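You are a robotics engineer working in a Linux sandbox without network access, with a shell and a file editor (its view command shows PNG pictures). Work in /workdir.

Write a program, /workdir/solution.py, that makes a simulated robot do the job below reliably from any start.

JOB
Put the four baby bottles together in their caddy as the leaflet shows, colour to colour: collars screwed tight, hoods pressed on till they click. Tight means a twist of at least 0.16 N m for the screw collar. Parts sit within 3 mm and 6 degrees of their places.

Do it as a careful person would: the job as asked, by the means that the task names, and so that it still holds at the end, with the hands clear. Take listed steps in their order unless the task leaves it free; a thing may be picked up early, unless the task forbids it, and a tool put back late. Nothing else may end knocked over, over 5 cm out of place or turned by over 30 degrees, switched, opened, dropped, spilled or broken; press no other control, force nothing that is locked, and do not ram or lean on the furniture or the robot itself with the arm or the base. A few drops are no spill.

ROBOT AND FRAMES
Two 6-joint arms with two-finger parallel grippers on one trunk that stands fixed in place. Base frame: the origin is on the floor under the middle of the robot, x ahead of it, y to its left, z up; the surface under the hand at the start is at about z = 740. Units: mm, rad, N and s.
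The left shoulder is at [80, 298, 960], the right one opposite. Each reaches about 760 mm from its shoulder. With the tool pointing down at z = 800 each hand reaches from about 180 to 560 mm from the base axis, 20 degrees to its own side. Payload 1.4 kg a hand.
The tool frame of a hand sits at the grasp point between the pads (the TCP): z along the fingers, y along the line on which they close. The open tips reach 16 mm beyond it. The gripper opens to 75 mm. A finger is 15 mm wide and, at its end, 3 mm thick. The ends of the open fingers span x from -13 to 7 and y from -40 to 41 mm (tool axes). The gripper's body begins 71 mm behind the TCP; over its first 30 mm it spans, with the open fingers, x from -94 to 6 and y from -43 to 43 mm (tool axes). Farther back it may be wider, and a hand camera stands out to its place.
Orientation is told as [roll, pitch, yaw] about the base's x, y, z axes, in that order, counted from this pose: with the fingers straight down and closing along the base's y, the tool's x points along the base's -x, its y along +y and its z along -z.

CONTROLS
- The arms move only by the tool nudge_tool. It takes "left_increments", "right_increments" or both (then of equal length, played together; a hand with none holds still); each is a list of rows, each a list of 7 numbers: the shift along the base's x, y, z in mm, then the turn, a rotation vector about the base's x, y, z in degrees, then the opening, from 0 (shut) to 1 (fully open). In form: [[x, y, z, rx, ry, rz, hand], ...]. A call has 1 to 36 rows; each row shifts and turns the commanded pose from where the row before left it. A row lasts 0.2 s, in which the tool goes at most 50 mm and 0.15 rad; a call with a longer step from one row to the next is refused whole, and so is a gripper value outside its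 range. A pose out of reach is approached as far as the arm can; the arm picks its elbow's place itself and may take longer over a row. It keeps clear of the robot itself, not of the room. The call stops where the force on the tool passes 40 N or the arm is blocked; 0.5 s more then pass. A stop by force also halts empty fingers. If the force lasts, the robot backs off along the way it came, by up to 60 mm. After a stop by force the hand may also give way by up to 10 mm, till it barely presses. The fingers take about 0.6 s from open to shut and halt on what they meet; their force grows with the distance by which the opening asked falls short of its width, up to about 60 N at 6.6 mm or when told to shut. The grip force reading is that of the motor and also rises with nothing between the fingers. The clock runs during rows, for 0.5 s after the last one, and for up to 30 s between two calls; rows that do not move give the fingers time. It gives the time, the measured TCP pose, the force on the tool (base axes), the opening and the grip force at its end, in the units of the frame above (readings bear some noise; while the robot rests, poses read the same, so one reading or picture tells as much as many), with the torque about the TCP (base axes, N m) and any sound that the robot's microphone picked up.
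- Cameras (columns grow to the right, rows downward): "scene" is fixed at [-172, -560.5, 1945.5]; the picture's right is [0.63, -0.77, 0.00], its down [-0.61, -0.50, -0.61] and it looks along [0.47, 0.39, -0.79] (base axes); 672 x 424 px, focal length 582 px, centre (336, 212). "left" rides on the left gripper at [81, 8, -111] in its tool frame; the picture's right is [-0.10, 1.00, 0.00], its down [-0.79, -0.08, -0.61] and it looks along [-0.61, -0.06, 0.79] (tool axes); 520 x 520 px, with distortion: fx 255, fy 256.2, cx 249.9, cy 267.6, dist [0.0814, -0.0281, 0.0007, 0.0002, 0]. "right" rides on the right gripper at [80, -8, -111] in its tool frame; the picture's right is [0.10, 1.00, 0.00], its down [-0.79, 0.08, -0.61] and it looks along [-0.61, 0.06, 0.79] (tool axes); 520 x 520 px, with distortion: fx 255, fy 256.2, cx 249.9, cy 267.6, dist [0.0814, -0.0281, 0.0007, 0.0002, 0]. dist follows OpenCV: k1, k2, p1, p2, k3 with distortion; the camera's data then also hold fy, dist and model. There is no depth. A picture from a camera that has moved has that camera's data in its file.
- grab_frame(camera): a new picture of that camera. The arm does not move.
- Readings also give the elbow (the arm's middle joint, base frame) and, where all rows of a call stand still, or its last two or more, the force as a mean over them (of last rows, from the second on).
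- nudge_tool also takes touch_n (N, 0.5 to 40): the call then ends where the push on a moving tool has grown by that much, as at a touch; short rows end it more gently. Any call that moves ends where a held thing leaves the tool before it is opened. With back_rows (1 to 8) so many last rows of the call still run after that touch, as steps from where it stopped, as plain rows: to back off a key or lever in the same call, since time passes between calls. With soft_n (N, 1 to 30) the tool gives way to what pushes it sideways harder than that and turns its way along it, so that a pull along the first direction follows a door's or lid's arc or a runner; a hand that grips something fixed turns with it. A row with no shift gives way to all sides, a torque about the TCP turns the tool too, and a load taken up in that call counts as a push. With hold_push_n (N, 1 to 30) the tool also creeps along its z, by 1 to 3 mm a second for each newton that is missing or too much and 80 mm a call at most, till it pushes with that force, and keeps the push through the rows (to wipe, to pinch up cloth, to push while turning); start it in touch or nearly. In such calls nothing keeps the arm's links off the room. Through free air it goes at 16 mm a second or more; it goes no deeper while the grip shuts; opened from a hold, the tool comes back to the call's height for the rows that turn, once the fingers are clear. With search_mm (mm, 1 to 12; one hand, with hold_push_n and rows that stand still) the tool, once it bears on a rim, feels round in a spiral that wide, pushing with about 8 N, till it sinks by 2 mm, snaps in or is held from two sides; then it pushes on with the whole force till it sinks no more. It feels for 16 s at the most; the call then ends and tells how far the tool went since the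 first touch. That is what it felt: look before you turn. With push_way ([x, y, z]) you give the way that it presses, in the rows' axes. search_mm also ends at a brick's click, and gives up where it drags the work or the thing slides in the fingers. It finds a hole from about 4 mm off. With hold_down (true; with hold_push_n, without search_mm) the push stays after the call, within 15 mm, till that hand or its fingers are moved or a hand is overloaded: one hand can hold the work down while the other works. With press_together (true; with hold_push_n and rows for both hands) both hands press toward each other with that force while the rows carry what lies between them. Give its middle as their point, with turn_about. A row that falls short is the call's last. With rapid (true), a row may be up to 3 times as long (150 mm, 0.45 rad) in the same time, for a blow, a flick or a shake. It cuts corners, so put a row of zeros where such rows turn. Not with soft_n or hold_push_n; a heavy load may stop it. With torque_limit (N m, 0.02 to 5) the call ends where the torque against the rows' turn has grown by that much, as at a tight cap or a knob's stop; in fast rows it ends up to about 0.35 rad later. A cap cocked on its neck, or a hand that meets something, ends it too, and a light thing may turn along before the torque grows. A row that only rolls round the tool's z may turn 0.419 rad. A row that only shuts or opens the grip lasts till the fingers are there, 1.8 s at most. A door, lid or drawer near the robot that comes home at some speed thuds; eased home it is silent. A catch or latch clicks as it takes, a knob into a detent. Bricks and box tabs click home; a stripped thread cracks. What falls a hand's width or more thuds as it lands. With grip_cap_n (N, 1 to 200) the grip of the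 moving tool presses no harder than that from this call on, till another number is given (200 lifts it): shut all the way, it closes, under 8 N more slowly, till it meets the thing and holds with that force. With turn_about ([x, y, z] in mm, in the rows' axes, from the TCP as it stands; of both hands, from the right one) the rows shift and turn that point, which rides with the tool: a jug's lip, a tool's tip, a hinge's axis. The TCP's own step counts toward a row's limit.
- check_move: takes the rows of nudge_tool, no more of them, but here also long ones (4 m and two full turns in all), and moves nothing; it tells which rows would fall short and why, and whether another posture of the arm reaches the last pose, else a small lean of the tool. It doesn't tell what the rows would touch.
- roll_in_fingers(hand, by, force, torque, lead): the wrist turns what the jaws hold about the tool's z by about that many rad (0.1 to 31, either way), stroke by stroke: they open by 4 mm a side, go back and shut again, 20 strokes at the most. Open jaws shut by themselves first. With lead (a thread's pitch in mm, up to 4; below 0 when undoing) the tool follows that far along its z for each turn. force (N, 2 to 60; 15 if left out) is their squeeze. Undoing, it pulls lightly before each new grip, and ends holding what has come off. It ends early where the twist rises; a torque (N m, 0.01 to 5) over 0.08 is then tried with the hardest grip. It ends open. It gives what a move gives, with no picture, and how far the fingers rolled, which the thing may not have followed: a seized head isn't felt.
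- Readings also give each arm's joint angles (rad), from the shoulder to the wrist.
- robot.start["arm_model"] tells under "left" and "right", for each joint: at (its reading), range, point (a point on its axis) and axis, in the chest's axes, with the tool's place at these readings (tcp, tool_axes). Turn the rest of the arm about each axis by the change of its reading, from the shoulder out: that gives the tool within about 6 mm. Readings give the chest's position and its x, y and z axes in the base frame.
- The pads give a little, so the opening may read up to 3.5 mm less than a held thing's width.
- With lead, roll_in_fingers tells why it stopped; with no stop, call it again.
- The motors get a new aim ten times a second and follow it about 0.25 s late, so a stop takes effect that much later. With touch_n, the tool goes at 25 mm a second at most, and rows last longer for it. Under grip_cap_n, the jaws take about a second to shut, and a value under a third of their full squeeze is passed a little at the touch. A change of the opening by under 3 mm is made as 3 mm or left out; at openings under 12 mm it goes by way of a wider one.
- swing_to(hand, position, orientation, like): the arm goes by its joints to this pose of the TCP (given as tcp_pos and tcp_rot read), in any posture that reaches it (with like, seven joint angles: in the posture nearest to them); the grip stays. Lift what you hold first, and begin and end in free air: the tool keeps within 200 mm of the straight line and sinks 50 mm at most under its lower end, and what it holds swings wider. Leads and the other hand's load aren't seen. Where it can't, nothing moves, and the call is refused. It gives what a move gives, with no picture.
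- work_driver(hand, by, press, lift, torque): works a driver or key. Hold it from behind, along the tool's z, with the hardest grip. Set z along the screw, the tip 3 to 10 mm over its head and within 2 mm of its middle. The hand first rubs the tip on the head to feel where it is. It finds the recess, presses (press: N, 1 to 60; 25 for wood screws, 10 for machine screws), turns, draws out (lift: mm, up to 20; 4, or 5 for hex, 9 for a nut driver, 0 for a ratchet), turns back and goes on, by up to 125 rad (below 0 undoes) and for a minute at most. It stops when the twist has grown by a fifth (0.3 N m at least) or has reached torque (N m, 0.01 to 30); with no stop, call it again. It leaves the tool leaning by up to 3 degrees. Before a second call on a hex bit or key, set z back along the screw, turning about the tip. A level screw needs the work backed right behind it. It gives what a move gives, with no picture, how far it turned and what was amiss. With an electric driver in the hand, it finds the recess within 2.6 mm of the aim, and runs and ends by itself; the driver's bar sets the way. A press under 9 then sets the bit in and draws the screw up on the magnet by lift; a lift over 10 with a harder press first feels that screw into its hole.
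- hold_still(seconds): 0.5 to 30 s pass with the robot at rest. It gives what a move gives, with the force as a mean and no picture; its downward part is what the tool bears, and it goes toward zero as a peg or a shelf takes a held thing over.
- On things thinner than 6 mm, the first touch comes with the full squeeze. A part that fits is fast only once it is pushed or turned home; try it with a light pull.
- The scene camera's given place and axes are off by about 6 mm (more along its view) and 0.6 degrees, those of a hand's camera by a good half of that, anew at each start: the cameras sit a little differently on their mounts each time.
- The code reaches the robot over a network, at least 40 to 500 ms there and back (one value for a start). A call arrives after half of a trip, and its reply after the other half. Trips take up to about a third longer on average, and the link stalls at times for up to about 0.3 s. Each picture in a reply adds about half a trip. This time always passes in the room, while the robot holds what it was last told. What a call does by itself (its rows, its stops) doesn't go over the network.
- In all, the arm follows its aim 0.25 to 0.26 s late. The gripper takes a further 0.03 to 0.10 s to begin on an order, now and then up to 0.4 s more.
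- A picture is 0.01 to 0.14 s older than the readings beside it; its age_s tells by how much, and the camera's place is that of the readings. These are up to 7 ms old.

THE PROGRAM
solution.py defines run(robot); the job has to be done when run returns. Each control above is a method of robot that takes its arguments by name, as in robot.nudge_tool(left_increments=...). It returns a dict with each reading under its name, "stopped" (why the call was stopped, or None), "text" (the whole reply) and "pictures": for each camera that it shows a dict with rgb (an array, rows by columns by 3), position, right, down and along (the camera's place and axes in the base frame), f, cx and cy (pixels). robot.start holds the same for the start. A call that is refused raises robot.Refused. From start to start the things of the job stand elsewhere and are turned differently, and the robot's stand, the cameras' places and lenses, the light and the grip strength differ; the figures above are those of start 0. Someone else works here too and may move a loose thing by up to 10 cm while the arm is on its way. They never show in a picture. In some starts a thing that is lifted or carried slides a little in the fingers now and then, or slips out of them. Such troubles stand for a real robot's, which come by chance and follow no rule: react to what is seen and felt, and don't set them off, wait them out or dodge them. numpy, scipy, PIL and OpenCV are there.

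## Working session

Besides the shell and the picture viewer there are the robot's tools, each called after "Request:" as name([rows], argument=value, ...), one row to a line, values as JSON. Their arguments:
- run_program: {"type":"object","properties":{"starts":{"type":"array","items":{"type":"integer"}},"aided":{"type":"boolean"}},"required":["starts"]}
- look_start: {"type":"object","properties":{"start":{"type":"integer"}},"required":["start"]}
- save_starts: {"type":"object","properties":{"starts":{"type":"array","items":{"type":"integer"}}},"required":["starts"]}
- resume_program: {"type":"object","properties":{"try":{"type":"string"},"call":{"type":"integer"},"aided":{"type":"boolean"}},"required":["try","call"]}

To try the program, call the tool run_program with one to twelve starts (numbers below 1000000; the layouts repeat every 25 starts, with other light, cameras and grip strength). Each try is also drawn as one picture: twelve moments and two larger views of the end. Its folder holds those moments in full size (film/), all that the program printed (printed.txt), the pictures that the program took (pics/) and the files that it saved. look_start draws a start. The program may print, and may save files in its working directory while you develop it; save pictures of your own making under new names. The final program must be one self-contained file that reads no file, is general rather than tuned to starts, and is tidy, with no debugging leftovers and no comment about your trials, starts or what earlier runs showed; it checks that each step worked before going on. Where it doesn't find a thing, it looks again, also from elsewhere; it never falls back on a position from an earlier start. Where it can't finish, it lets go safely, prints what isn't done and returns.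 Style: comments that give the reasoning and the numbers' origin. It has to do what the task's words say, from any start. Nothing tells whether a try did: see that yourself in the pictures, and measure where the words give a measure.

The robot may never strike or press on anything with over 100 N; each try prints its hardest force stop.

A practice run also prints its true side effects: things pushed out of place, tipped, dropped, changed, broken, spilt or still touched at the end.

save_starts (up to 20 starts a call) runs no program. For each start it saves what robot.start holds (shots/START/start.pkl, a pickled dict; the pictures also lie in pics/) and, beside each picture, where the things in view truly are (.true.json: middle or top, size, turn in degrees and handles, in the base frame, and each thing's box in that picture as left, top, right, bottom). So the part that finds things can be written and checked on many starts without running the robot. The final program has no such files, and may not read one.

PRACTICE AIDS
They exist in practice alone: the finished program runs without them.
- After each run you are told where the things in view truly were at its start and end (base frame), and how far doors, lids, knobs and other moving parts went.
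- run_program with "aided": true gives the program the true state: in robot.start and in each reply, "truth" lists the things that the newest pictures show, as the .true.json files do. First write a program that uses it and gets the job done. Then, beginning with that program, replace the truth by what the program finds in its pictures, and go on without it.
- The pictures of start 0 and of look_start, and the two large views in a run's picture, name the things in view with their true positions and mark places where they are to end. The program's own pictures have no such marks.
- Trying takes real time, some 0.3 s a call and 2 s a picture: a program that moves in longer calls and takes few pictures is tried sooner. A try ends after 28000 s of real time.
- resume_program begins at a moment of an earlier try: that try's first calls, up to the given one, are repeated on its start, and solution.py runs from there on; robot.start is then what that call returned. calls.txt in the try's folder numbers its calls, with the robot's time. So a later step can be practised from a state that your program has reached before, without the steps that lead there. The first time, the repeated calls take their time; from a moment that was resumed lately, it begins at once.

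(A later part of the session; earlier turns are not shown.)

View /workdir/tmp/a.png

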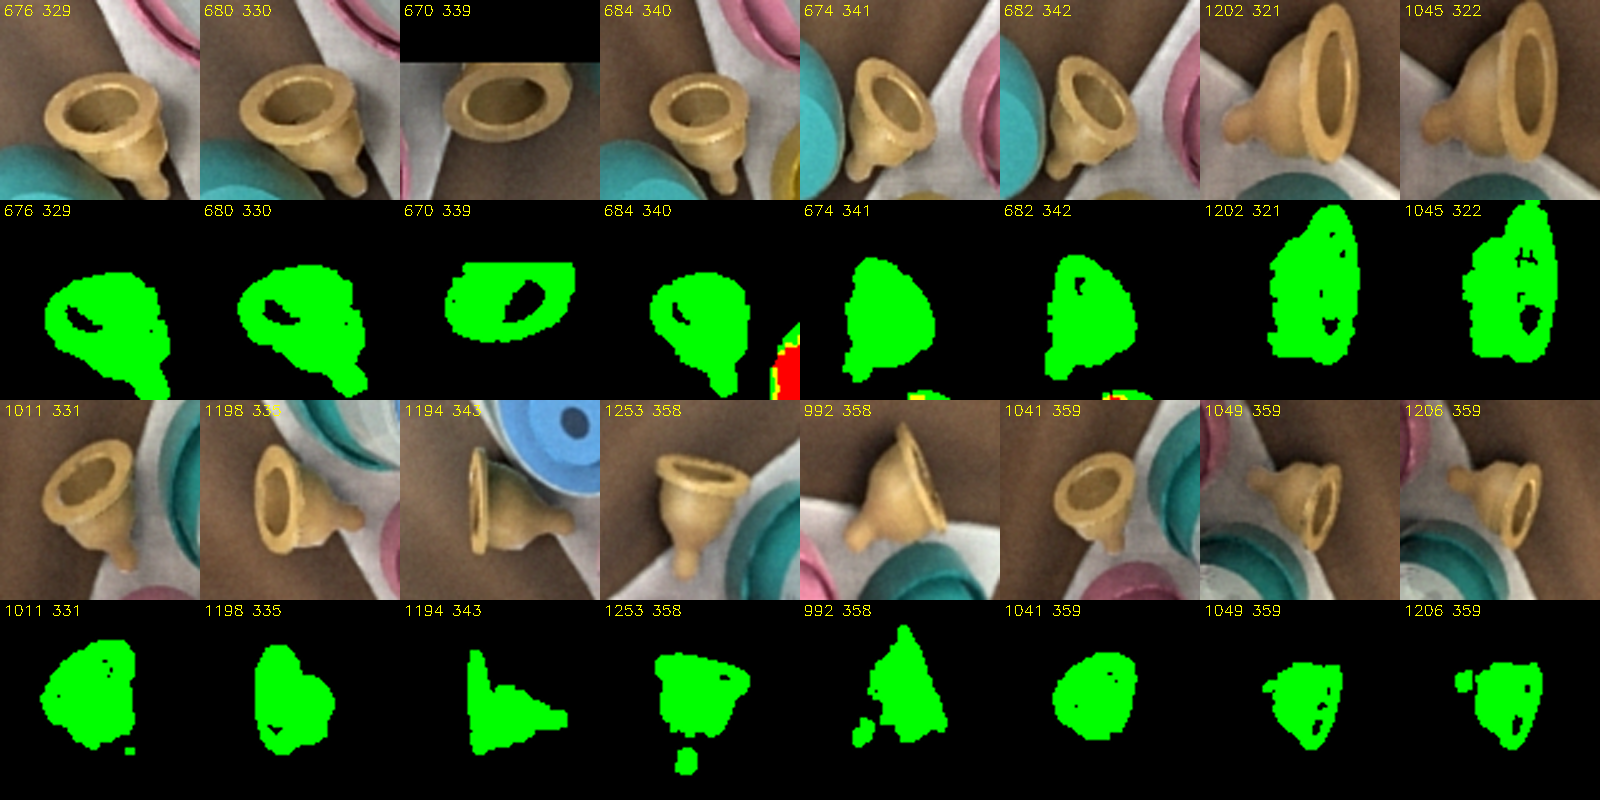

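```bash
cd /workdir; cat src/1_base.py | sed -n 1,130p; cat src/2_vision.py
```

```text
"""Put four baby bottles together in their caddy, in the leaflet's order.

The leaflet's steps are: bottles into the cups of their colour, then vents, teats,
collars (screwed tight) and hoods (pressed till they click).

The arms' readings are off by millimetres and degrees, so everything is found with the
hand cameras.  Every part is a solid of revolution whose outline is fitted in each
picture, and one Kalman filter learns from these fits both where the parts are and how
the readings err.  A planner picks the arm and the grip for each part and sets a part
down on the way where no single grip serves both ends.

Units: mm, rad, N, N m.  A pose is a 4 x 4 matrix.
"""
import copy
from collections import namedtuple
from functools import cached_property
from itertools import combinations

import cv2
import numpy as np
from scipy import ndimage
from scipy.optimize import least_squares, linear_sum_assignment
from scipy.spatial.transform import Rotation

# --------------------------------------------------------------------------- the things

TABLE = 740.0
UP = np.array([0.0, 0.0, 1.0])
CORNERS = np.array([(-1, -1, 0), (1, -1, 0), (1, 1, 0), (-1, 1, 0)])
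COLOURS = ("teal", "pink", "yellow", "purple")      # in the order of the caddy's cups

# Hue (degrees) from, to; saturation from, to; least value.  The bands hold after a white balance
# on the grey gripper.  The wooden top lies at hue 20 to 31, just under the teats, and strays
# farther in the dark.  Yellow gets paler in the light, and warmer and fuller in the shade.
BANDS = {"teal": [(160, 194, .35, 1, .10)], "pink": [(325, 357, .22, .7, .2)], "purple": [(250, 295, .25, 1, .12)],
         "blue": [(200, 226, .33, 1, .15)], "yellow": [(43, 60, .42, 1, .12), (38, 60, .58, 1, .1)],
         "tan": [(32.5, 43, .3, .64, .3), (33.5, 46, .28, .6, .12)]}

# Outlines as (radius, height over the face that the part sits on), measured in calibrated pictures.
# "bottle" is the coloured sleeve and "clear" the see-through rest, which only hides things.
PROFILES = {kind: np.array([(0, points[0][1]), *points, (0, points[-1][1])], float) for kind, points in {
    "cup": [(32, 6.8), (32.1, 31.7)],
    "bottle": [(24.4, 0), (27.1, 2.8), (27.3, 54)],
    "clear": [(26.3, 54), (26.3, 77), (21.5, 85), (21.5, 100)],
    "vent": [(2.5, -76.1), (4.6, -72.5), (4.8, -7.6), (15, -5.8), (17.6, -.1), (20.3, 0), (20.5, 2.2),
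             (12.8, 2.2), (11.2, 11.4)],
    "teat": [(20.1, .5), (20.6, 1.5), (16, 3), (16.9, 10.1), (14.8, 17.2), (10.6, 21.6), (6.6, 26),
             (5.9, 30.1), (6.4, 34.5), (4.7, 38.3), (1.9, 39.5)],
    "collar": [(27.4, 0), (27.3, 9.5), (24.6, 12), (24, 17.3)],
    "hood": [(27.4, 0), (27.5, 10.2), (26.2, 22), (24, 35.7), (18.8, 47.4)]}.items()}
# Circles inside an outline where the colour ends: the two rims of a hole or a dark hollow, the sleeve's top.
RIMS = {"cup": [(29.3, 29.9), (28.8, 6.9)], "collar": [(17.2, 17.8), (17.2, 16.5)], "bottle": [(26.3, 53.8)]}
RIMS_FROM_BELOW = {"collar": [(23.0, 0.0), (17.2, 16.5)], "teat": [(14.0, .5), (14.0, 5.0)], "bottle": RIMS["bottle"]}
RADIUS = {kind: profile[:, 0].max() for kind, profile in PROFILES.items()}
HEIGHT = {kind: profile[-1, 1] for kind, profile in PROFILES.items()}
HEIGHT["bottle"] = HEIGHT["clear"]

# How a part can lie about: its axis' angle from the vertical (degrees), and the height of
# that face's middle over the table.  A vent lies on its flange and tip, or hangs in the rack.
RESTS = {"cup": [(0, 0)], "bottle": [(0, 0)], "vent": [(78, 20), (0, 85.5)], "teat": [(0, 0)],
         "collar": [(0, 0)], "hood": [(0, 0)]}
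# The angle at which a part lies on its side, and one from which it still falls back upright:
# four fifths of where its weight comes over its rim.
TIPPED = {"bottle": (90, 18), "teat": (114, 48), "collar": (90, 58), "hood": (99, 33)}
# For each kind: the height of its seat over the cup's foot (a bottle) or the bottle's (the rest);
# the rise from which it goes straight down; the rise just short of the first touch; and the rise
# at which it is let go.  A squeezed teat is too narrow for the vent's knob, and slides home once free.
Seat = namedtuple("Seat", "height rise near release")
SEATS = {"bottle": Seat(8.0, 37, 29, -.5), "vent": Seat(100.0, 91, 11, -.5), "teat": Seat(101.5, 24, 11.5, 11.5),
         "collar": Seat(95.0, 57, 12, -.5), "hood": Seat(102.0, 50, 9, -.5)}
KINDS = {"blue": ("vent",), "tan": ("teat",), **{c: ("cup", "bottle", "collar", "hood") for c in COLOURS}}
# Half length, half width and height, measured in pictures: the caddy's base, the rack's frame and its foot.
PLATE, RACK, RACK_FOOT = np.array([(168, 40, 8), (116, 23, 80), (116, 33, 5)])
SPACING = 82.0                                      # of the cups
WORK_AREA = np.array([(190.0, -680.0), (900.0, 680.0)])     # as far as any hand can get


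# --------------------------------------------------------------------------- geometry

def unit(v):
    return v / np.maximum(np.linalg.norm(v, axis=-1, keepdims=True), 1e-12)


def norm(v):
    return np.linalg.norm(v, axis=-1)


def cross(a, b):
    """np.cross without its overhead, which would rule the time of the outline fits."""
    return a[..., [1, 2, 0]] * b[..., [2, 0, 1]] - a[..., [2, 0, 1]] * b[..., [1, 2, 0]]


def turn(vector):
    return Rotation.from_rotvec(vector).as_matrix()


def turn_of(matrix):
    return Rotation.from_matrix(matrix).as_rotvec()


def about(axis, angle):
    """Rotation matrices about x, y or z (axis 0, 1, 2) for one angle or an array of them."""
    i, j = (axis + 1) % 3, (axis + 2) % 3
    matrix = np.zeros(np.shape(angle) + (3, 3))
    matrix[..., axis, axis] = 1
    matrix[..., i, i] = matrix[..., j, j] = np.cos(angle)
    matrix[..., j, i] = np.sin(angle)
    matrix[..., i, j] = -np.sin(angle)
    return matrix


def swing(a, b):
    """The least rotation vector that takes direction a to direction b."""
    normal = cross(a, b)
    return unit(normal) * np.arctan2(norm(normal), a @ b)


def pose(rotation, position):
    result = np.zeros(np.broadcast_shapes(np.shape(rotation)[:-2], np.shape(position)[:-1]) + (4, 4))
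    result[..., :3, :3], result[..., :3, 3], result[..., 3, 3] = rotation, position, 1
    return result


def shifted(poses, shift):
    return pose(poses[..., :3, :3], poses[..., :3, 3] + shift)


def along(position, axis):
    """A pose at this position whose z is the axis."""
    x = unit(cross(np.array([0.0, 1, 0] if abs(axis[1]) < .9 else [1.0, 0, 0]), axis))

# --------------------------------------------------------------------------- pictures

# The hand cameras as the task gives them: place, and the picture's right and viewing way.
MOUNT = {side: pose(np.c_[right, cross(way, right), way], (80.5, 7.7 * sign, -110.5))
         for side, sign in SIDE.items()
         for right, way in [(unit(np.array([-.098 * sign, .9952, 0])), unit(np.array([-.609, -.06 * sign, .791])))]}
ROWS = 348                                          # under this row the gripper fills the picture
# A finger's outline as its camera sees it: x, depth behind the gripping face, z (tool axes).
FINGER = np.array([(-41, 0, -36.2), (-7.1, 0, 14.8), (6.5, 0, 14.8), (6.5, 2.7, 14.8), (9.4, 5.8, -15.7),
                   (9.4, 21.2, -52.5), (9.4, 23, -67)])


def finger_outline(sign, width):
    return FINGER * (1, sign, 1) + (0, sign * width / 2, 0)


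def sample(image, pixels):
    pixels = pixels.astype(np.float32)
    return cv2.remap(image, pixels[..., 0], pixels[..., 1], cv2.INTER_LINEAR, borderMode=cv2.BORDER_REPLICATE)


def grow(mask, pixels):
    return cv2.dilate(mask, cv2.getStructuringElement(cv2.MORPH_ELLIPSE, (2 * pixels + 1,) * 2))


def fill(canvas, pixels, value=1):
    """Paint the convex hull of these picture points, to a sixteenth of a pixel."""
    hull = cv2.convexHull(np.rint(np.clip(pixels, -2000, 2000) * 16).astype(np.int32))
    cv2.fillConvexPoly(canvas, hull, value, shift=4)


class View:
    """A hand camera's picture with its lens and colour masks.  Points are in the camera's axes."""

    def __init__(self, picture):
        image = picture["rgb"].astype(np.float32)
        grey = image[425:515, 170:340].reshape(-1, 3).mean(0)       # the gripper's housing
        self.image = np.ascontiguousarray(image[:ROWS] * (grey.mean() / grey), np.float32)
        # Where a warm colour has filled the red channel, red is made up: 1.2 times green in both tan and yellow.
        red, green, blue = cv2.split(self.image)
        burnt = (cv2.GaussianBlur(image[:ROWS, :, 0], (0, 0), .7) > 243) & (blue < .85 * green)
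        self.image[burnt, 0] = np.maximum(red, 1.2 * green)[burnt]
        hsv = cv2.cvtColor(cv2.GaussianBlur(self.image, (0, 0), .7) / 255, cv2.COLOR_RGB2HSV)
        hue, saturation, value = cv2.split(hsv)
        self.masks, self.soft = {}, {}
        for colour, bands in BANDS.items():
            mask = np.any([(hue > h0) & (hue < h1) & (saturation > s0) & (saturation <= s1) & (value > v0)
                           for h0, h1, s0, s1, v0 in bands], 0)
            self.masks[colour] = cv2.morphologyEx(mask.astype(np.uint8), cv2.MORPH_OPEN, np.ones((3, 3), np.uint8))
            self.soft[colour] = cv2.GaussianBlur(self.masks[colour].astype(np.float32), (0, 0), .8)
        self.pale = ((saturation < .22) & (value > .2)).astype(np.uint8)
        self.wood = self.soft["wood"] = ((hue > 12) & (hue < 34) & (saturation > .25) & (value > .1)).astype(np.uint8)
        self.focal = np.array([picture["f"], picture["fy"]], float)
        self.centre = np.array([picture["cx"], picture["cy"]], float)
        self.dist = np.array(picture["dist"], float)
        self.hidden = self.blank()
        self.squeeze = np.zeros(3)                  # the line along which a soft part is squeezed
        self.in_rack = None                         # the camera's pose in the drying rack's axes, if that is known

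    def blank(self):
        return np.zeros(self.image.shape[:2], np.uint8)

    def project(self, points):
        flat = points[..., :2] / np.maximum(points[..., 2:], 1.0)
        x, y = flat[..., 0], flat[..., 1]
        r2 = np.minimum(x * x + y * y, 2.6)         # the lens formula folds back beyond the corners
        k1, k2, p1, p2 = self.dist[:4]
        gain = 1 + k1 * r2 + k2 * r2 * r2
        return np.stack([x * gain + 2 * p1 * x * y + p2 * (r2 + 2 * x * x),
                         y * gain + 2 * p2 * x * y + p1 * (r2 + 2 * y * y)], -1) * self.focal + self.centre

    def squeezed(self, mount, share):
        """This view for a soft part that the fingers have squeezed to a share of its width."""
        view, warp = copy.copy(self), inverse(mount) @ np.diag([1, share, 1, 1]) @ mount
        view.project, view.squeeze = lambda points: self.project(apply(warp, points)), mount[1, :3]
        return view

    def without(self, solids):
        """This view with all that these solids cover counted as hidden."""
        view, covered = copy.copy(self), self.blank()
        for solid in solids:
            solid.paint(self, covered)
        view.hidden = self.hidden | grow(covered, 3)
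        return view

    def rays(self, pixels):
        pixels = np.asarray(pixels, float)
        rays = np.concatenate([(pixels - self.centre) / self.focal, np.ones(pixels.shape[:-1] + (1,))], -1)
        for _ in range(4):
            rays[..., :2] += (pixels - self.project(rays)) / self.focal
        return rays

    def hide_fingers(self, mount, width):
        self.hidden = self.blank()
        for sign in (-1, 1):
            corners = finger_outline(sign, width)
            pixels = self.project(apply(inverse(mount), np.vstack([corners, corners[0] + (0, 0, -40)])))
            fill(self.hidden, pixels[[0, 1, 2, 3, 4]])
            fill(self.hidden, pixels[[0, 4, 5, 6, 7]])
        self.hidden = grow(self.hidden, 3)

    def shows(self, pixels):
        """Which picture points lie inside the picture and beside the fingers."""
        x, y = pixels[..., 0], pixels[..., 1]
        rows, columns = self.hidden.shape
        inside = (x > 3) & (y > 3) & (x < columns - 4) & (y < rows - 4)
        return inside & (self.hidden[(y * inside + .5).astype(int), (x * inside + .5).astype(int)] == 0)

    def coloured(self, colour, pixels, otherwise):
        """How surely these picture points have a colour (0 to 1), where the picture shows them."""
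        shown = self.shows(pixels)
        x, y = np.moveaxis(np.rint(pixels * shown[..., None]).astype(int), -1, 0)
        return np.where(shown, self.soft[colour][y, x], otherwise)

    def behind_rack(self, points):
        """Which points are hidden by the rack's top plate or by one of its two end walls."""
        hidden = np.zeros(len(points), bool)
        if self.in_rack is not None:
            eye, rays = self.in_rack[:3, 3], points @ self.in_rack[:3, :3].T
            for axis, level in (2, RACK[2] - 2), (0, RACK[0] - 2), (0, 2 - RACK[0]):
                share = (level - eye[axis]) / (rays[:, axis] + 1e-9)
                hidden |= (share > 0) & (share < 1) & (abs(eye + share[:, None] * rays) < RACK + 2).all(1)
        return hidden

    def on_rack(self):
        """The pixels that show the rack."""
        hull = self.blank()
        if self.in_rack is not None:
            points = apply(inverse(self.in_rack), np.vstack([rim_of(RACK), rim_of(RACK * (1, 1, 0))]))
            if points[:, 2].max() > 20:
                fill(hull, self.project(points[points[:, 2] > 20]))
        return grow(hull, 3) & self.pale


def find_mount(side, views, width):
    """Where the camera truly sits on its hand, from the fingers' edges.

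    The fingers stand still in the pictures while the room moves, so the mean picture shows
    them sharp and dark against an even ground.
    """
    view = views[0]
    red = cv2.GaussianBlur(np.mean([v.image[..., 0] for v in views], 0), (0, 0), .8)
    points, ways, signs = [], [], []
    for sign in (-1, 1):
        corners = finger_outline(sign, width)
        for a, b, count in zip(corners, corners[1:], (14, 5, 3, 8, 10)):
            points.append(a + np.linspace(.15, .85, count)[:, None] * (b - a))
            ways.append(np.tile(unit(b - a), (count, 1)))
            signs += [sign] * count
    points, ways, signs = np.vstack(points), np.vstack(ways), np.array(signs)[:, None]

    def mount(x):
        return pose(turn(x[3:]) @ MOUNT[side][:3, :3], MOUNT[side][:3, 3] + x[:3])

    def seen(x, points=points):
        return view.project(apply(inverse(mount(x)), points))

    spread = np.array([3, 3, 3, .006, .006, .006])   # the task's figures for a hand camera
    x = np.zeros(6)
    for reach in (16, 10, 5, 3, 2):
        pixels = seen(x)
        outward = unit(seen(x, points + ways) - pixels)[:, ::-1] * (1, -1) * signs
        steps = np.arange(-reach, reach + .1, .25)
        rise = np.maximum(np.diff(sample(red, pixels[:, None] + steps[:, None] * outward[:, None]), axis=1), 0) ** 4
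        middles = steps[:-1] + .125
        rise *= abs(middles - middles[rise.argmax(1), None]) < 1.6
        edge = pixels + outward * (rise @ middles / (rise.sum(1) + 1e-9))[:, None]
        x = least_squares(lambda x: np.r_[((seen(x) - edge) * outward).sum(1) / (.12 * reach + .2), x / spread],
                          x, loss="soft_l1", x_scale=spread).x
    return mount(x)


# --------------------------------------------------------------------------- outlines

WHOLE = (-np.inf, np.inf)


class Solid:
    """One part at a pose in the camera's axes."""

    def __init__(self, kind, colour, position, axis, span=WHOLE):
        self.kind, self.colour, self.profile = kind, colour, PROFILES[kind]
        self.span = span                            # the heights between which the part is plain to see
        self.pose = along(position, axis)
        self.eye = -position @ self.pose[:3, :3]    # the camera in the part's own axes
        self.rims = (RIMS if self.eye[2] > 0 else RIMS_FROM_BELOW).get(kind, [])
        bottom, top = self.profile[[0, -1], 1]
        self.middle = position + axis * (bottom + top) / 2
        self.size = np.hypot(RADIUS[kind], (top - bottom) / 2)

    def meets(self, rays, until=np.inf):
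        """Which rays from the camera enter the solid before `until` times their length."""
        return self.meets_own(rays @ self.pose[:3, :3], until)

    def meets_own(self, rays, until=np.inf):
        # Along a ray, (distance from the axis)^2 - (a cone's radius)^2 is a parabola in t.
        lower, upper = self.profile[:-1], self.profile[1:]
        rising = upper[:, 1] - lower[:, 1] > 1e-6
        (r0, z0), (r1, z1), eye = lower[rising].T, upper[rising].T, self.eye
        vz = np.where(abs(rays[:, 2:]) < 1e-6, 1e-6, rays[:, 2:])
        t0, t1 = (z0 - eye[2]) / vz, (z1 - eye[2]) / vz
        first, last = np.maximum(np.minimum(t0, t1), 0), np.minimum(np.maximum(t0, t1), until)
        slope = (r1 - r0) / (z1 - z0)
        radius, growth = r0 + slope * (eye[2] - z0), slope * vz
        a = (rays[:, :2] ** 2).sum(1)[:, None] - growth ** 2
        b = (rays[:, :2] @ eye[:2])[:, None] - radius * growth
        c = eye[:2] @ eye[:2] - radius ** 2
        vertex = np.clip(-b / np.where(abs(a) < 1e-9, 1e-9, a), first, last)
        least = np.minimum.reduce([(a * t + 2 * b) * t + c for t in (first, last, vertex)])
        return ((least < 0) & (first <= last)).any(1)

    def outline(self, step):
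        """Points, about `step` apart, where the part's colour ends, and the outward normals there."""
        eye, profile = self.eye, self.profile
        off_axis, towards = np.hypot(eye[0], eye[1]), np.arctan2(eye[1], eye[0])

        def ring(radius, height, angles, tangent=None):
            c, s = np.cos(angles), np.sin(angles)
            points = np.stack([radius * c, radius * s, height + 0 * c], 1)
            way = np.stack([-s, c, 0 * c] if tangent is None else [tangent[0] * c, tangent[0] * s, tangent[1] + 0 * c], 1)
            normals = unit(cross(way, points - eye))
            return points, normals * np.sign(normals[:, 0] * c + normals[:, 1] * s)[:, None]

        def circle(radius, height):
            count = max(8, int(2 * np.pi * radius / step))
            return ring(radius, height, towards + (np.arange(count) + .5) * 2 * np.pi / count)

        pieces = [circle(*corner) for corner in profile[1:-2 if self.kind == "bottle" else -1]]
        for (radius, height), (dr, dz) in zip(profile[1:-2], np.diff(profile[1:-1], axis=0)):
            grazing = (radius * dz + (eye[2] - height) * dr) / (off_axis * dz + 1e-9)
            if abs(grazing) < 1:                    # the two lines along which the view grazes a cone
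                count = max(1, int(np.hypot(dr, dz) / step))
                share = np.tile((np.arange(count) + .5) / count, 2)
                angles = towards + np.repeat([-1, 1], count) * np.arccos(grazing)
                pieces.append(ring(radius + share * dr, height + share * dz, angles, (dr, dz)))
        points, normals = (np.vstack(piece) for piece in zip(*pieces))
        keep = ~self.meets_own(points + .12 * normals - eye)
        pieces = [(points[keep], normals[keep])]
        for radius, height in self.rims:
            points, normals = circle(radius, height)
            keep = np.full(len(points), not -10 < eye[2] < height + 10)
            if self.kind == "bottle":               # the far half of the sleeve's top is behind the clear part
                keep = points[:, :2] @ eye[:2] > 1.15 * radius ** 2
                normals = -normals * np.sign(normals[:, 2:])
            for other_radius, other_height in self.rims:
                if other_height != height:          # of a hole, only what is seen through both rims
                    through = eye + (points - eye) * (other_height - eye[2]) / (height - eye[2])
                    keep &= norm(through[:, :2]) < other_radius
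            pieces.append((points[keep], -normals[keep]))
        points, normals = (np.vstack(piece) for piece in zip(*pieces))
        keep = (points[:, 2] > self.span[0]) & (points[:, 2] < self.span[1])
        return apply(self.pose, points[keep]), normals[keep] @ self.pose[:3, :3].T

    def circles(self, view, circles):
        radius, height = np.array(circles).T[..., None]
        angles = np.linspace(0, 2 * np.pi, 28, endpoint=False)
        points = np.stack([radius * np.cos(angles), radius * np.sin(angles), height + 0 * angles], -1)
        return view.project(apply(self.pose, points))

    def paint(self, view, canvas, value=1):
        rings = self.circles(view, self.profile[1:-1])
        for a, b, (_, top) in zip(rings, rings[1:], self.profile[2:]):
            if top > self.span[0]:
                fill(canvas, np.vstack([a, b]), value)

    def template(self, view):
        """The pixels that show the part's colour when nothing else is in the way."""
        canvas = view.blank()
        self.paint(view, canvas)
        if self.kind == "bottle":
            if self.eye[2] > 0:
                Solid("clear", None, self.pose[:3, 3], self.pose[:3, 2]).paint(view, canvas, 0)
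        elif self.rims and not 0 < self.eye[2] < HEIGHT[self.kind]:
            upper, lower = view.blank(), view.blank()
            for hole, ring in zip((upper, lower), self.circles(view, self.rims)):
                fill(hole, ring)
            canvas &= 1 - (upper & lower)
        return canvas & (1 - view.hidden)


def solids_of(layers, position, axis, span=WHOLE):
    """The solids of a part or a stack, given as layers of (kind, colour, height)."""
    layers = layers + [("clear", None, height) for kind, _, height in layers if kind == "bottle"]
    return [Solid(kind, colour, position + height * axis, axis, span) for kind, colour, height in layers]


def open_outline(view, solid, others):
    """The outline of a solid without what is hidden or stands before its own colour."""
    distance = norm(solid.middle)
    points, normals = solid.outline(max(1.5, 2.5 * distance / view.focal[0]))
    keep = view.shows(view.project(points)) & (points[:, 2] > 20) & ~view.behind_rack(points)
    points, normals = points[keep], normals[keep]
    inner, outer = (points + sign * 1.5 * distance / view.focal[0] * normals for sign in (-1, 1))
    hidden, alike, veiled = np.zeros((3, len(points)), bool)
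    for other in others:
        apart = norm(unit(other.middle) - unit(solid.middle))
        if other is solid or not len(points) or apart > solid.size / distance + other.size / norm(other.middle):
            continue
        if other.kind == "clear" and solid.kind == "bottle" and norm(other.pose[:3, 3] - solid.pose[:3, 3]) < 1:
            veiled = other.meets(outer)             # the milky wall pales what lies behind the sleeve's top
            hidden |= other.meets(inner, 1 - 12 / distance)
            continue
        # 3 mm short of the point, so that a part does not hide what it touches.
        hidden |= other.meets(inner, 1 - 3 / distance) | other.meets(outer, 1 - 3 / distance)
        if other.colour == solid.colour or {other.colour, solid.colour} == {"tan", "yellow"}:   # these two bands overlap
            alike |= other.meets(outer)
    keep = ~hidden & (veiled | ~alike)
    return points[keep], normals[keep]


def find_edges(view, colour, points, normals, reach):
    """How far (pixels) outside each outline point the colour ends; nan where it does not."""
    pixels = view.project(points)
    ways = view.project(points + .2 * normals) - pixels
    scale, ways = norm(ways) / .2, unit(ways)
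    steps = np.arange(-reach, reach + .1, .5)
    inside = sample(view.soft[colour], pixels[:, None] + steps[:, None] * ways[:, None]) >= .5
    leaves = inside[:, :-1] & ~inside[:, 1:]
    offset = steps[np.where(leaves, abs(steps[:-1] + .25), np.inf).argmin(1)] + .25
    # The mask's border depends on the band; the steepest change of colour does not.
    near = np.arange(-2.5, 2.6, .5)
    for _ in range(2):
        line = sample(view.image, pixels[:, None] + (offset[:, None] + near)[..., None] * ways[:, None])
        contrast = line[:, -1] - line[:, 0]
        slope = np.maximum((np.diff(line, axis=1) * contrast[:, None]).sum(2), 0) ** 2
        offset = offset + np.clip(slope @ (near[:-1] + .25) / (slope.sum(1) + 1e-9), -1.5, 1.5)
    found = leaves.any(1) & (norm(contrast) > 14) & view.shows(pixels + offset[:, None] * ways)
    return np.where(found, offset, np.nan), scale


class Sighting:
    """A fitted outline: the pose in the camera's axes and what it tells, as rows @ change = values.

    The change is a shift and a turn of the part; rows and values have unit noise.
    """

    def __init__(self, position, axis, rows, values, support, count):
        self.position, self.axis, self.rows, self.values = position, axis, rows, values
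        self.support, self.count = support, count

    def blur(self, shift, tilt):
        """Allow for a shape that is known only to so many mm and rad."""
        own = np.linalg.cholesky(np.eye(5) + self.rows * np.repeat([shift, tilt], 3) ** 2 @ self.rows.T)
        self.rows, self.values = np.linalg.solve(own, self.rows), np.linalg.solve(own, self.values)

    def misfit(self, position, axis):
        return self.values - self.rows @ np.r_[position - self.position, swing(self.axis, axis)]


def sight(view, layers, position, axis, others, covariance, reach, span=WHOLE):
    """Fit a part's outline to the picture from a guess with this covariance; None if it is not there."""
    start, stiffness = (position, axis), inverse(covariance)
    reaches = [r for r in (12, 9, 6, 4, 3) if r <= reach] + [2.5, 2]
    for step, reach in enumerate(reaches):
        if step % 2 == 0:                           # between these steps the points ride with the part
            solids = solids_of(layers, position, axis, span)
            # A cup's wall mirrors the white base, so it is used only while there is nothing better.
            outlines = [(s.colour, *open_outline(view, s, others + solids)) for s in solids
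                        if s.colour and (s.kind != "cup" or len(layers) == 1)]
            outlines = [outline for outline in outlines if len(outline[1])]
            if sum(len(points) for _, points, _ in outlines) < 14:
                return None
        offsets, scale = np.hstack([find_edges(view, *outline, reach) for outline in outlines])
        found = np.isfinite(offsets)
        if found.sum() < 12:
            return None
        points, normals = (np.vstack(column)[found] for column in list(zip(*outlines))[1:])
        offsets, scale = offsets[found], scale[found]
        # Two more unknowns would else pass for nearness: blur widens the whole outline, and how far
        # a soft part is squeezed is known only to 3 per cent.
        squeeze = (normals @ view.squeeze) * ((points - position) @ view.squeeze)
        rows = np.c_[np.c_[normals, cross(points - position, normals), squeeze] * scale[:, None], np.ones(len(scale))]
        prior = np.diag(np.r_[np.zeros(6), 1 / .03, 1 / np.hypot(.2, .1 * np.median(scale))] ** 2)
        prior[:6, :6] = stiffness
        drift = np.r_[position - start[0], swing(start[1], axis), 0, 0]
        change = np.zeros(8)
        for _ in range(3):
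            # Neighbouring points err alike: an outline counts as 30 points of 0.4 px at the most.
            weights = min(1, 30 / len(rows)) / .4 ** 2 / (1 + ((offsets - rows @ change) / (reach / 3.5)) ** 2)
            information, pull = rows.T @ (rows * weights[:, None]), rows.T @ (weights * offsets)
            change = np.linalg.solve(information + prior, pull - prior @ drift)
        fitted, rotation = (position, axis), turn(change[3:6])
        outlines = [(c, (p - position) @ rotation.T + position + change[:3], n @ rotation.T) for c, p, n in outlines]
        position, axis = position + change[:3], rotation @ axis
    good = abs(offsets - rows @ change) < 1.1
    ways = normals[good]
    if good.sum() < max(12, .5 * len(found)) or np.linalg.eigvalsh(ways.T @ ways)[1] < 1.5:
        return None
    share = information[:6, 6:] @ inverse((information + prior)[6:, 6:])
    strengths, directions = np.linalg.eigh(information[:6, :6] - share @ information[6:, :6])
    strengths, directions = np.sqrt(np.maximum(strengths[1:], 1e-9)), directions[:, 1:].T  # the spin is not seen
    return Sighting(*fitted, directions * strengths[:, None], directions @ (pull[:6] - share @ pull[6:]) / strengths,
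                    good.sum() / len(found), good.sum())
```

```bash
cd /workdir; cat src/3_map.py
```

```text
# --------------------------------------------------------------------------- the map

def skew(v):
    return np.array([[0, -v[2], v[1]], [v[2], 0, -v[0]], [-v[1], v[0], 0]])


def carried(arm):
    """How a point at this arm from a body's origin moves when the body shifts and turns."""
    return np.block([[np.eye(3), -skew(arm)], [np.zeros((3, 3)), np.eye(3)]])


def both(rotation):
    return np.kron(np.eye(2), rotation)


def spread(sideways, height, tilt, yaw=None):
    return np.diag(np.square([sideways, sideways, height, tilt, tilt, tilt if yaw is None else yaw]))


class Body:
    """A loose part, a cup, or a bottle with all that has been put on it."""

    def __init__(self, kind, colour, position, axis, askew=False):
        self.kind, self.colour, self.position, self.axis = kind, colour, position, axis
        self.askew = askew                          # it lies in none of its usual ways
        self.layers = [(kind, colour, 0.0)]
        self.placed = kind == "cup"                 # a cup, or a bottle in one
        self.slot = None                            # its rows in the filter
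        self.seen = self.missed = self.last = 0
        self.turned = 0                             # degrees, of a collar on its thread

    @property
    def upright(self):
        return self.axis[2] > .9

    @property
    def tipped(self):
        """Whether it has fallen over.  A vent lies about anyway."""
        return self.kind != "vent" and self.axis[2] < .7

    @property
    def span(self):
        """An upright vent's tube is inside the rack or a bottle."""
        return (-4.0, np.inf) if self.kind == "vent" and self.upright else WHOLE

    def in_view(self, camera):
        return (self.position - camera[:3, 3]) @ camera[:3, :3], self.axis @ camera[:3, :3]

    def solids(self, camera):
        return solids_of(self.layers, *self.in_view(camera), self.span)

    def points(self, place=None):
        """Points over its surface, where it is or at another position and axis."""
        return np.vstack([rings.reshape(-1, 3) for rings in rings_of(self.layers, *place or (self.position, self.axis), 12)])

    def exposed(self, view, camera):
        """The share of the part that lies in the picture, and neither behind the fingers nor behind the rack."""
        points = self.points(self.in_view(camera))
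        return np.mean(view.shows(view.project(points)) & (points[:, 2] > 20) & ~view.behind_rack(points))

    def underside(self):
        """Points along its lowest line."""
        profile = PROFILES["clear" if self.kind == "bottle" and self.axis[2] < -.1 else self.kind]
        return self.position + profile @ np.array([unit(self.axis[2] * self.axis - UP), self.axis])

    def lowest(self):
        return self.underside()[:, 2].min() - TABLE

    def rest_spread(self, sideways):
        if self.askew:
            return spread(sideways, sideways / 3, .02 + sideways / 100)
        if self.kind == "vent":                     # it may lean on something, or hang askew
            return spread(sideways, 2, .04) if self.upright else spread(sideways, 2, .06, sideways / 40)
        return spread(sideways, .4, .004) if self.upright else spread(sideways, 1.5, .04, sideways / 40)


class Map:
    """A Kalman filter over the errors of both arms' readings and the poses of all parts."""

    # An arm's unknowns, with how large they come: joint offsets; sag of joints 2 to 5 under
    # the hand's weight; play of joints 4 to 6; scale errors; a part of each joint's error
    # that changes from posture to posture; shift and turn of the shoulder; of the tool.
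    ARM = np.array([.006, .012, .012, .04, .02, .05, .012, .012, .03, .015, .005, .005, .005] + [.008] * 6
                   + [.0015, .002, .002, .003, .003, .003] + [5, 5, 4, .012, .015, .005] + [1.5] * 3 + [.008] * 3)
    PASSING = slice(19, 25)
    ROOM = 48                                       # bodies; the job has 24
    GATE = 30.0                                     # chi-square of 5 unknowns; passed once in 60000

    def __init__(self, mounts):
        self.mounts, self.looks = mounts, 0
        self.cups = {}                              # by colour, once the caddy is found
        self.table = np.zeros(CELLS, bool)          # where the table is sure to be
        self.caddy_missed = 0                       # pictures in a row that should have shown a cup and did not
        size = len(self.ARM)
        self.slots = {side: slice(i * size, (i + 1) * size) for i, side in enumerate(SIDE)}
        self.errors = {side: np.zeros(size) for side in SIDE}
        self.restart()

    def restart(self):
        """Forget the parts, and keep the arms' errors as a first guess only."""
        self.bodies, self.posture = [], {}
        self.covariance = np.diag(np.r_[self.ARM, self.ARM, np.zeros(6 * self.ROOM)] ** 2)

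    # ---- the arms

    @staticmethod
    def joint_terms(side, q):
        tool, axes, points = chain(side, q)
        lever = (axes * cross(UP, apply(tool, np.array([[-44.0, 0, -110]])) - points)).sum(1)  # the hand's weight
        return np.hstack([np.eye(6), np.diag(lever / 300)[:, 1:5], np.diag(np.tanh(lever / 15))[:, 3:],
                          np.diag(q - (0, .5, 1.5, 1, 1.57, 0)), np.eye(6)])

    @staticmethod
    def ends(side, x):
        stand = turn(x[28:31])
        return pose(stand, SHOULDER[side] + x[25:28] - stand @ SHOULDER[side]), pose(turn(x[34:37]), x[31:34])

    def tool(self, side, q, x=None):
        """Where the tool truly is when the joints read q; only roughly for many postures at once."""
        x = self.errors[side] if x is None else x
        stand, tip = self.ends(side, x)
        error = self.joint_terms(side, q) @ x[:25] if q.ndim == 1 else self.rough_error(x)
        return stand @ chain(side, q + error)[0] @ tip

    @staticmethod
    def rough_error(x):
        return x[:6] + np.r_[0, x[6:8], 0, 0, 0]

    def joints(self, side, poses):
        """The readings at which the tool truly has this pose; only roughly for many poses at once."""
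        x = self.errors[side]
        stand, tip = self.ends(side, x)
        true = solve_chain(side, inverse(stand) @ poses @ inverse(tip))
        if true.ndim > 1 or np.isnan(true).any():
            return true - self.rough_error(x)
        q = true
        for _ in range(3):
            q = true - self.joint_terms(side, q) @ x[:25]
        return q

    def camera(self, side, q, x=None):
        """The camera's pose, and how it moves with the arm's unknowns."""
        tool = self.tool(side, q, x)
        camera = tool @ self.mounts[side]
        eye = camera[:3, 3]
        return camera, np.hstack([levers(side, q, eye) @ self.joint_terms(side, q), carried(eye - SHOULDER[side]),
                                  carried(eye - tool[:3, 3]) @ both(tool[:3, :3])])

    # ---- the parts

    def add(self, body, covariance):
        used = [b.slot.start for b in self.bodies]
        free = [i for i in range(2 * len(self.ARM), len(self.covariance), 6) if i not in used]
        if not free:
            self.remove(min((b for b in self.bodies if not b.placed), key=lambda b: b.seen))
            return self.add(body, covariance)
        body.slot = slice(free[0], free[0] + 6)
        self.covariance[body.slot] = self.covariance[:, body.slot] = 0
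        self.covariance[body.slot, body.slot] = covariance
        self.bodies.append(body)
        return body

    def remove(self, body):
        if body in self.bodies:
            self.bodies.remove(body)

    def loosen(self, body, covariance):
        self.covariance[body.slot, body.slot] += covariance

    def attach(self, body, base, height, covariance):
        """Put a part so high on another's axis: what is learnt of the one then tells of the other."""
        body.position, body.axis, link = base.position + height * base.axis, base.axis, carried(height * base.axis)
        self.covariance[body.slot] = link @ self.covariance[base.slot]
        self.covariance[:, body.slot] = self.covariance[:, base.slot] @ link.T
        self.loosen(body, covariance)

    def move(self, bodies, motion, covariance):
        """Move parts over the table as one, with this doubt about the move of their middle."""
        rows, middle = np.zeros((len(self.covariance), 6)), np.mean([body.position for body in bodies], 0)
        for body in bodies:
            rows[body.slot] = carried(motion[:3, :3] @ (body.position - middle))
            body.position = apply(motion, body.position[None])[0]
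            self.loosen(body, spread(1.5, 0, 0))    # a bottle's play in its cup
        self.covariance += rows @ covariance @ rows.T

    def relative(self, side, camera, motion, body, position):
        """How the body's pose in the camera's axes depends on all unknowns."""
        rows = np.zeros((6, len(self.covariance)))
        rows[:, body.slot] = np.eye(6)
        rows[:, self.slots[side]] = -carried(position - camera[:3, 3]) @ motion
        return both(camera[:3, :3].T) @ rows

    def update(self, change, learnt):
        self.covariance -= learnt
        self.covariance = (self.covariance + self.covariance.T) / 2
        for side, slot in self.slots.items():
            self.errors[side] = self.errors[side] + change[slot]
        for body in self.bodies:
            body.position, body.axis = body.position + change[body.slot][:3], turn(change[body.slot][3:]) @ body.axis

    def lay(self, body):
        """A lying part touches the table (to 0.5 mm), unless it is 3.5 mm up on something or sticks out over the edge."""
        for _ in range(0 if body.upright else 2):
            points, row = body.underside(), np.zeros(len(self.covariance))
            over = self.table[cells_of(points)]
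            point = points[np.where(over, points[:, 2], np.inf).argmin()]
            if over.any() and abs(point[2] - TABLE) > .5 and point[2] < TABLE + 3.5 * over.all():
                row[body.slot] = carried(point - body.position)[2]
                shared = self.covariance @ row
                gain = shared / (row @ shared + .25)
                self.update(gain * (TABLE - point[2]), np.outer(gain, shared))

    def correct(self, side, q, sightings):
        """Fold in sightings (body: Sighting), and return those that disagree with the rest."""
        sightings, rejected = dict(sightings), {}
        change, rounds = np.zeros(len(self.covariance)), 0
        while sightings:
            camera, motion = self.camera(side, q, self.errors[side] + change[self.slots[side]])
            rows, values = [], []
            for body, sighting in sightings.items():
                position, axis = body.position + change[body.slot][:3], turn(change[body.slot][3:]) @ body.axis
                rows.append(sighting.rows @ self.relative(side, camera, motion, body, position))
                values.append(sighting.misfit((position - camera[:3, 3]) @ camera[:3, :3], axis @ camera[:3, :3]))
            rows = np.vstack(rows)
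            shared = self.covariance @ rows.T
            weight = inverse(rows @ shared + np.eye(len(rows)))
            pull = weight @ (np.concatenate(values) + rows @ change)
            change, rounds = shared @ pull, rounds + 1
            if rounds < 2:
                continue
            # Each sighting's chi-square against what all the others say.
            misfit = [pull[i:i + 5] @ np.linalg.solve(weight[i:i + 5, i:i + 5], pull[i:i + 5]) for i in range(0, len(rows), 5)]
            if max(misfit) < self.GATE:
                self.update(change, shared @ weight @ shared.T)
                for body in sightings:
                    body.seen, body.missed, body.last = body.seen + 1, 0, self.looks
                    self.lay(body)
                break
            worst = list(sightings)[int(np.argmax(misfit))]
            rejected[worst], rounds = sightings.pop(worst), 0
        return rejected

    def absorb(self, side, q, sightings):
        """Fold in sightings; a clear one that disagrees means that the part was moved."""
        moved = {body: s for body, s in self.correct(side, q, sightings).items() if s.support > .75 and s.count > 30}
        for body in moved:
            self.loosen(body, spread(4, 0, 0) if body.placed else body.rest_spread(25))
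        self.correct(side, q, moved)

    def observe(self, side, q, view, in_hand=(), astray=None):
        """Learn from one picture.  `in_hand` are the solids in the hand; parts of the kind `astray` may lie anyhow."""
        self.looks += 1
        # The passing part of the joints' errors is new after some 0.4 rad of travel.
        passing = np.arange(len(self.covariance))[self.slots[side]][self.PASSING]
        kept = np.exp(-norm(q - self.posture.get(side, q + 9)) / .4 - .03)
        self.covariance[passing] *= kept
        self.covariance[:, passing] *= kept
        self.covariance[passing, passing] += (1 - kept ** 2) * self.ARM[self.PASSING] ** 2
        self.errors[side][self.PASSING] *= kept
        self.posture[side] = q

        self.track(side, q, view, list(in_hand), astray)
        if self.discover(side, q, view, list(in_hand), astray) or astray:
            self.track(side, q, view, list(in_hand))
        self.tell_apart(side, q, view)
        self.tell_ends(side, q, view)
        self.forget(side, q, view, list(in_hand))

    def ahead(self, view, camera):
        """The bodies that may show in the picture, with their solids."""
        found = {}
        for body in self.bodies:
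            solids = body.solids(camera)
            pixels = view.project(np.array([s.middle for s in solids]))
            if min(s.middle[2] for s in solids) > 30 and ((pixels > -50) & (pixels < (570, ROWS + 30))).all(1).any():
                found[body] = solids
        return found

    def track(self, side, q, view, in_hand, astray=None):
        camera, motion = self.camera(side, q)
        ahead, sightings = self.ahead(view, camera), {}
        for body in ahead:
            position, axis = body.in_view(camera)
            if body.last == self.looks or norm(position) > 620:
                continue
            rows = self.relative(side, camera, motion, body, body.position)
            covariance = 4 * rows @ self.covariance @ rows.T + spread(2, 2, .02)
            reach = 3 + 1.5 * np.sqrt(covariance[0, 0] + covariance[1, 1]) * view.focal[0] / norm(position)
            others = in_hand + [s for other, solids in ahead.items() if other is not body for s in solids]
            sighting = sight(view, body.layers, position, axis, others, covariance, reach, body.span)
            if sighting and (body.placed or body.kind != astray or body.seen > 4 or sighting.support > .8):
                if len(body.layers) > 2:            # the parts of a stack have a millimetre of play
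                    sighting.blur(.4, .012)
                sightings[body] = sighting
        self.absorb(side, q, sightings)

    def discover(self, side, q, view, in_hand, astray):
        """Look for parts in the colours that the known parts do not account for."""
        camera, motion = self.camera(side, q)
        known = in_hand + [s for body, solids in self.ahead(view, camera).items()
                           if body.last == self.looks or body.placed and (self.cups or body.seen > 3) for s in solids]
        taken = view.blank()
        for solid in known:
            solid.paint(view, taken)
        taken = grow(taken, 2) | view.on_rack()
        own = self.slots[side]
        doubt = np.sqrt(np.diag(motion @ self.covariance[own, own] @ motion.T)[3:5].max())
        sightings = {}
        for colour in KINDS:
            count, labels, stats, _ = cv2.connectedComponentsWithStats(view.masks[colour] & (1 - (taken | view.hidden)))
            for label in np.flatnonzero(stats[1:, cv2.CC_STAT_AREA] >= 90) + 1:
                blob = Blob(view, camera, colour, (labels == label).astype(np.uint8), 1 - taken)
                body, sighting = blob.recognise(known, doubt, astray, self.expected(astray, colour))
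                if not body or body.kind == "cup" and self.cups:
                    continue
                near = [b for b in self.bodies if (b.kind, b.colour) == (body.kind, colour) and b.last < self.looks
                        and b not in sightings and norm(b.position - body.position) < 30 + 800 * doubt]
                same = [b for b in near if b is body or b.axis @ body.axis > .8 and not (b.askew or body.askew)]
                if same:
                    body = min(same, key=lambda b: norm(b.position - body.position))
                else:
                    for other in near if body.kind == astray else ():
                        if not other.placed:
                            self.remove(other)
                    self.add(body, body.rest_spread(40) + spread(0, 2, .02) * (body.lowest() > 20))
                sightings[body] = sighting
        self.absorb(side, q, sightings)
        for body in sightings:
            if body.last < self.looks and body.seen < 2 and not (body.placed and body.seen):
                self.remove(body)                   # what the map guessed of it does not hold
        return any(body.last == self.looks for body in sightings)

    def expected(self, kind, colour):
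        """Where a part of this kind is likeliest: where it was last known, or on a seat, level or cocked."""
        if kind not in KINDS[colour]:
            return []
        bases = [b for b in self.bodies if b.placed and (b.kind == "cup") == (kind == "bottle")
                 and all(layer[0] != kind for layer in b.layers)]
        return ([b for b in self.bodies if (b.kind, b.colour) == (kind, colour) and not b.placed and b.last < self.looks]
                + [Body(kind, colour, base.position + SEATS[kind].height * UP, axis, axis is not UP)
                   for base in bases for axis in AXES[:8]])

    def tell_apart(self, side, q, view):
        """Where one thing was taken for two parts, keep the one that covers more of its colour and less wood."""
        camera, _ = self.camera(side, q)
        for a, b in combinations([body for body in self.bodies if body.upright and not body.placed], 2):
            if a.colour != b.colour or norm(a.position - b.position) > 30:
                continue
            if a.kind == b.kind:
                self.remove(min(a, b, key=lambda body: (body.last, body.seen)))
            elif min(a.exposed(view, camera), b.exposed(view, camera)) > .8:
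                shapes = np.array([body.solids(camera)[0].template(view) for body in (a, b)], int)
                fits = (shapes * (view.masks[a.colour].astype(int) - view.wood)).sum((1, 2))
                if np.ptp(fits) > max(100, .15 * fits.max()):
                    self.remove((a, b)[fits.argmin()])

    def tell_ends(self, side, q, view):
        """A fallen bottle's sleeve looks alike from both ends.  But its milky neck hides the wood."""
        camera, _ = self.camera(side, q)
        for body in [b for b in self.bodies if b.kind == "bottle" and b.tipped and b.last == self.looks]:
            other, shares = Body("bottle", body.colour, body.position + PROFILES["bottle"][-1, 1] * body.axis, -body.axis), []
            for sleeve, neck in body.solids(camera), other.solids(camera):
                shape = neck.template(view)
                sleeve.paint(view, shape, 0)
                shares.append([(shape & mask).sum() / (shape.sum() + 50) for mask in (view.wood, view.pale)])
            if shares[0][0] > .5 and shares[1][1] > .5:
                body.position, body.axis = other.position, other.axis
                self.loosen(body, body.rest_spread(3))

    def forget(self, side, q, view, in_hand):
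        """Drop parts whose place is in plain sight and empty, or taken by a like part."""
        camera, _ = self.camera(side, q)
        ahead, cups_missed = self.ahead(view, camera), 0
        for body, solids in ahead.items():
            if body.last == self.looks or body.turned or norm(solids[0].middle) > 520:
                continue
            if not body.placed and any(b.last == self.looks and b.colour == body.colour and not b.placed
                                       and norm(more[0].middle - solids[0].middle) < 1.5 * RADIUS[body.kind]
                                       and (body.askew or b.askew) for b, more in ahead.items()):
                self.remove(body)
                continue
            shape = solids[0].template(view)
            for other in in_hand + [s for b, more in ahead.items() if b is not body for s in more]:
                if norm(other.middle) < norm(solids[0].middle) + 15 and norm(other.middle - solids[0].middle) > 20:
                    other.paint(view, shape, 0)
            area = int(shape.sum())
            if area < 120 or body.exposed(view, camera) < .7:
                continue
            coloured = (shape & view.masks[body.colour]).sum() / area
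            if body in self.cups.values():
                cups_missed += coloured < .8
            elif coloured < .25:                    # bare wood in its place counts double
                body.missed += 1 + ((shape & view.wood & (1 - view.masks["tan"])).sum() > .6 * area)
                if body.missed > min(body.seen, 3):
                    self.remove(body)
        if any(cup.last == self.looks for cup in self.cups.values()):
            self.caddy_missed = 0
        else:
            self.caddy_missed += cups_missed > 0


# 90 directions, some 21 degrees apart, and the upright.
AXES = [UP] + [np.array([np.sqrt(1 - z * z) * np.cos(2.4 * i), np.sqrt(1 - z * z) * np.sin(2.4 * i), z])
               for i, z in enumerate(np.linspace(.975, -1, 90))]


def middle_of(mask):
    moments = cv2.moments(mask, True)
    return np.array([moments["m10"], moments["m01"]]) / max(moments["m00"], 1), moments["m00"]


class Blob:
    """A patch of colour that no known part accounts for.  `free` are the pixels that nothing known covers."""

    def __init__(self, view, camera, colour, mask, free):
        self.view, self.camera, self.colour, self.mask, self.free = view, camera, colour, mask, free
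        self.eye = camera[:3, 3]
        self.centre, self.area = middle_of(mask)

    def ray(self, pixels):
        return unit(self.view.rays(pixels)) @ self.camera[:3, :3].T

    def on_level(self, pixels, height):
        rays = self.ray(pixels)
        return self.eye + rays * ((height - self.eye[2]) / np.minimum(rays[..., 2:], -.05))

    def shape(self, body):
        return body.solids(self.camera)[0].template(self.view) & self.free

    def overlap(self, shape):
        return cv2.countNonZero(shape & self.mask) / cv2.countNonZero(shape | self.mask)

    def resting(self, kind):
        """Guesses, as (overlap, body), of a part that lies on the table in one of its usual ways."""
        for tilt, height in RESTS[kind]:
            offset = (-15 if tilt else 4) if kind == "vent" else PROFILES[kind][1:-1, 1].mean()
            level = TABLE + height + offset * np.cos(np.radians(tilt))
            spot = self.on_level(self.centre, level)
            if (spot[:2] < WORK_AREA[0]).any() or (spot[:2] > WORK_AREA[1]).any() or norm(spot - self.eye) > 600:
                continue
            axes = [UP]
            if tilt:                                # along the blob, or any way round if the tube is hidden
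                flat = self.on_level(np.argwhere(self.mask)[::3, ::-1], level)[:, :2]
                way = np.r_[np.linalg.eigh(np.cov(flat.T))[1][:, 1], 0]
                whole = cv2.countNonZero(grow(self.mask, 4) & (1 - self.free)) == 0
                axes = about(2, np.arange(0, 16, 8 if whole else 1) * np.pi / 8) @ (
                    np.cos(np.radians(tilt)) * UP + np.sin(np.radians(tilt)) * way)
            for axis in axes:
                body = Body(kind, self.colour, spot - offset * axis, axis)
                for _ in range(3):                  # slide it till its pixels' middle is the blob's
                    shape = self.shape(body)
                    centre, area = middle_of(shape)
                    if not .4 < area / self.area < 2.5:
                        break
                    body.position = body.position + spot - self.on_level(centre, level)
                else:
                    yield self.overlap(shape), body

    def tumbled(self, kind):
        """Guesses of a part that lies in any way, as far off as the blob's size says."""
        offset, ray = 0 if kind == "vent" else PROFILES[kind][1:-1, 1].mean(), self.ray(self.centre)
        start = 1.4 * RADIUS[kind] * self.view.focal[0] / np.sqrt(self.area)
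        if self.area < 300 or self.eye[2] + start * ray[2] < TABLE - 120:      # too small, or a drawing
            return
        for axis in AXES:
            middle, body = self.eye + start * ray, Body(kind, self.colour, None, axis, True)
            for _ in range(4):
                body.position = middle - offset * axis
                shape = self.shape(body)
                centre, area = middle_of(shape)
                if area < .1 * self.area:
                    break
                own = self.ray(centre)
                middle = self.eye + (unit(middle - self.eye) + ray - own) * norm(middle - self.eye) * np.sqrt(area / self.area)
            else:
                highest = 125 if kind == "vent" or axis[2] > .5 else 20     # the rest do not stay up there tipped over
                if -12 < body.lowest() < highest and body.position[0] > WORK_AREA[0, 0] - 40:
                    yield self.overlap(shape), body

    def recognise(self, others, doubt, astray, expected):
        """The part that best explains the blob, and its sighting.  `doubt` (rad) is that of the camera's tilt."""
        def likeliest(guesses, count):
            return [body for overlap, body in sorted(guesses, key=lambda guess: -guess[0])[:count] if overlap > .45]

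        def score(body):
            covariance = body.rest_spread(20 if body.askew else 8) + spread(0, 1.5 + 300 * doubt, .02 + doubt)
            into = both(self.camera[:3, :3].T)
            sighting = sight(self.view, body.layers, *body.in_view(self.camera), others, into @ covariance @ into.T, 6, body.span)
            if not sighting or sighting.support < .65 or sighting.count < 22:
                return 0, None, None
            shape = solids_of(body.layers, sighting.position, sighting.axis, body.span)[0].template(self.view)
            fit = sighting.support * self.overlap(shape & self.free)
            if body.askew and not body.slot:        # a free pose fits many things, so it has to fit better, and whole
                body.position, body.axis = apply(self.camera, sighting.position[None])[0], self.camera[:3, :3] @ sighting.axis
                fit = (fit - .12) * (sighting.count > 35 and not (shape[[0, -1]].any() or shape[:, [0, -1]].any()))
            return fit, body, sighting

        guesses = [guess for kind in KINDS[self.colour] for guess in self.resting(kind)]
        offers = [(.5, None, None), *map(score, likeliest(guesses, 2))]
        offers += map(score, likeliest([(self.overlap(self.shape(body)), body) for body in expected], 2))
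        if astray in KINDS[self.colour] and max(offer[0] for offer in offers) < .8:
            offers += map(score, likeliest(self.tumbled(astray), 5))
        return max(offers, key=lambda offer: offer[0])[1:]
```

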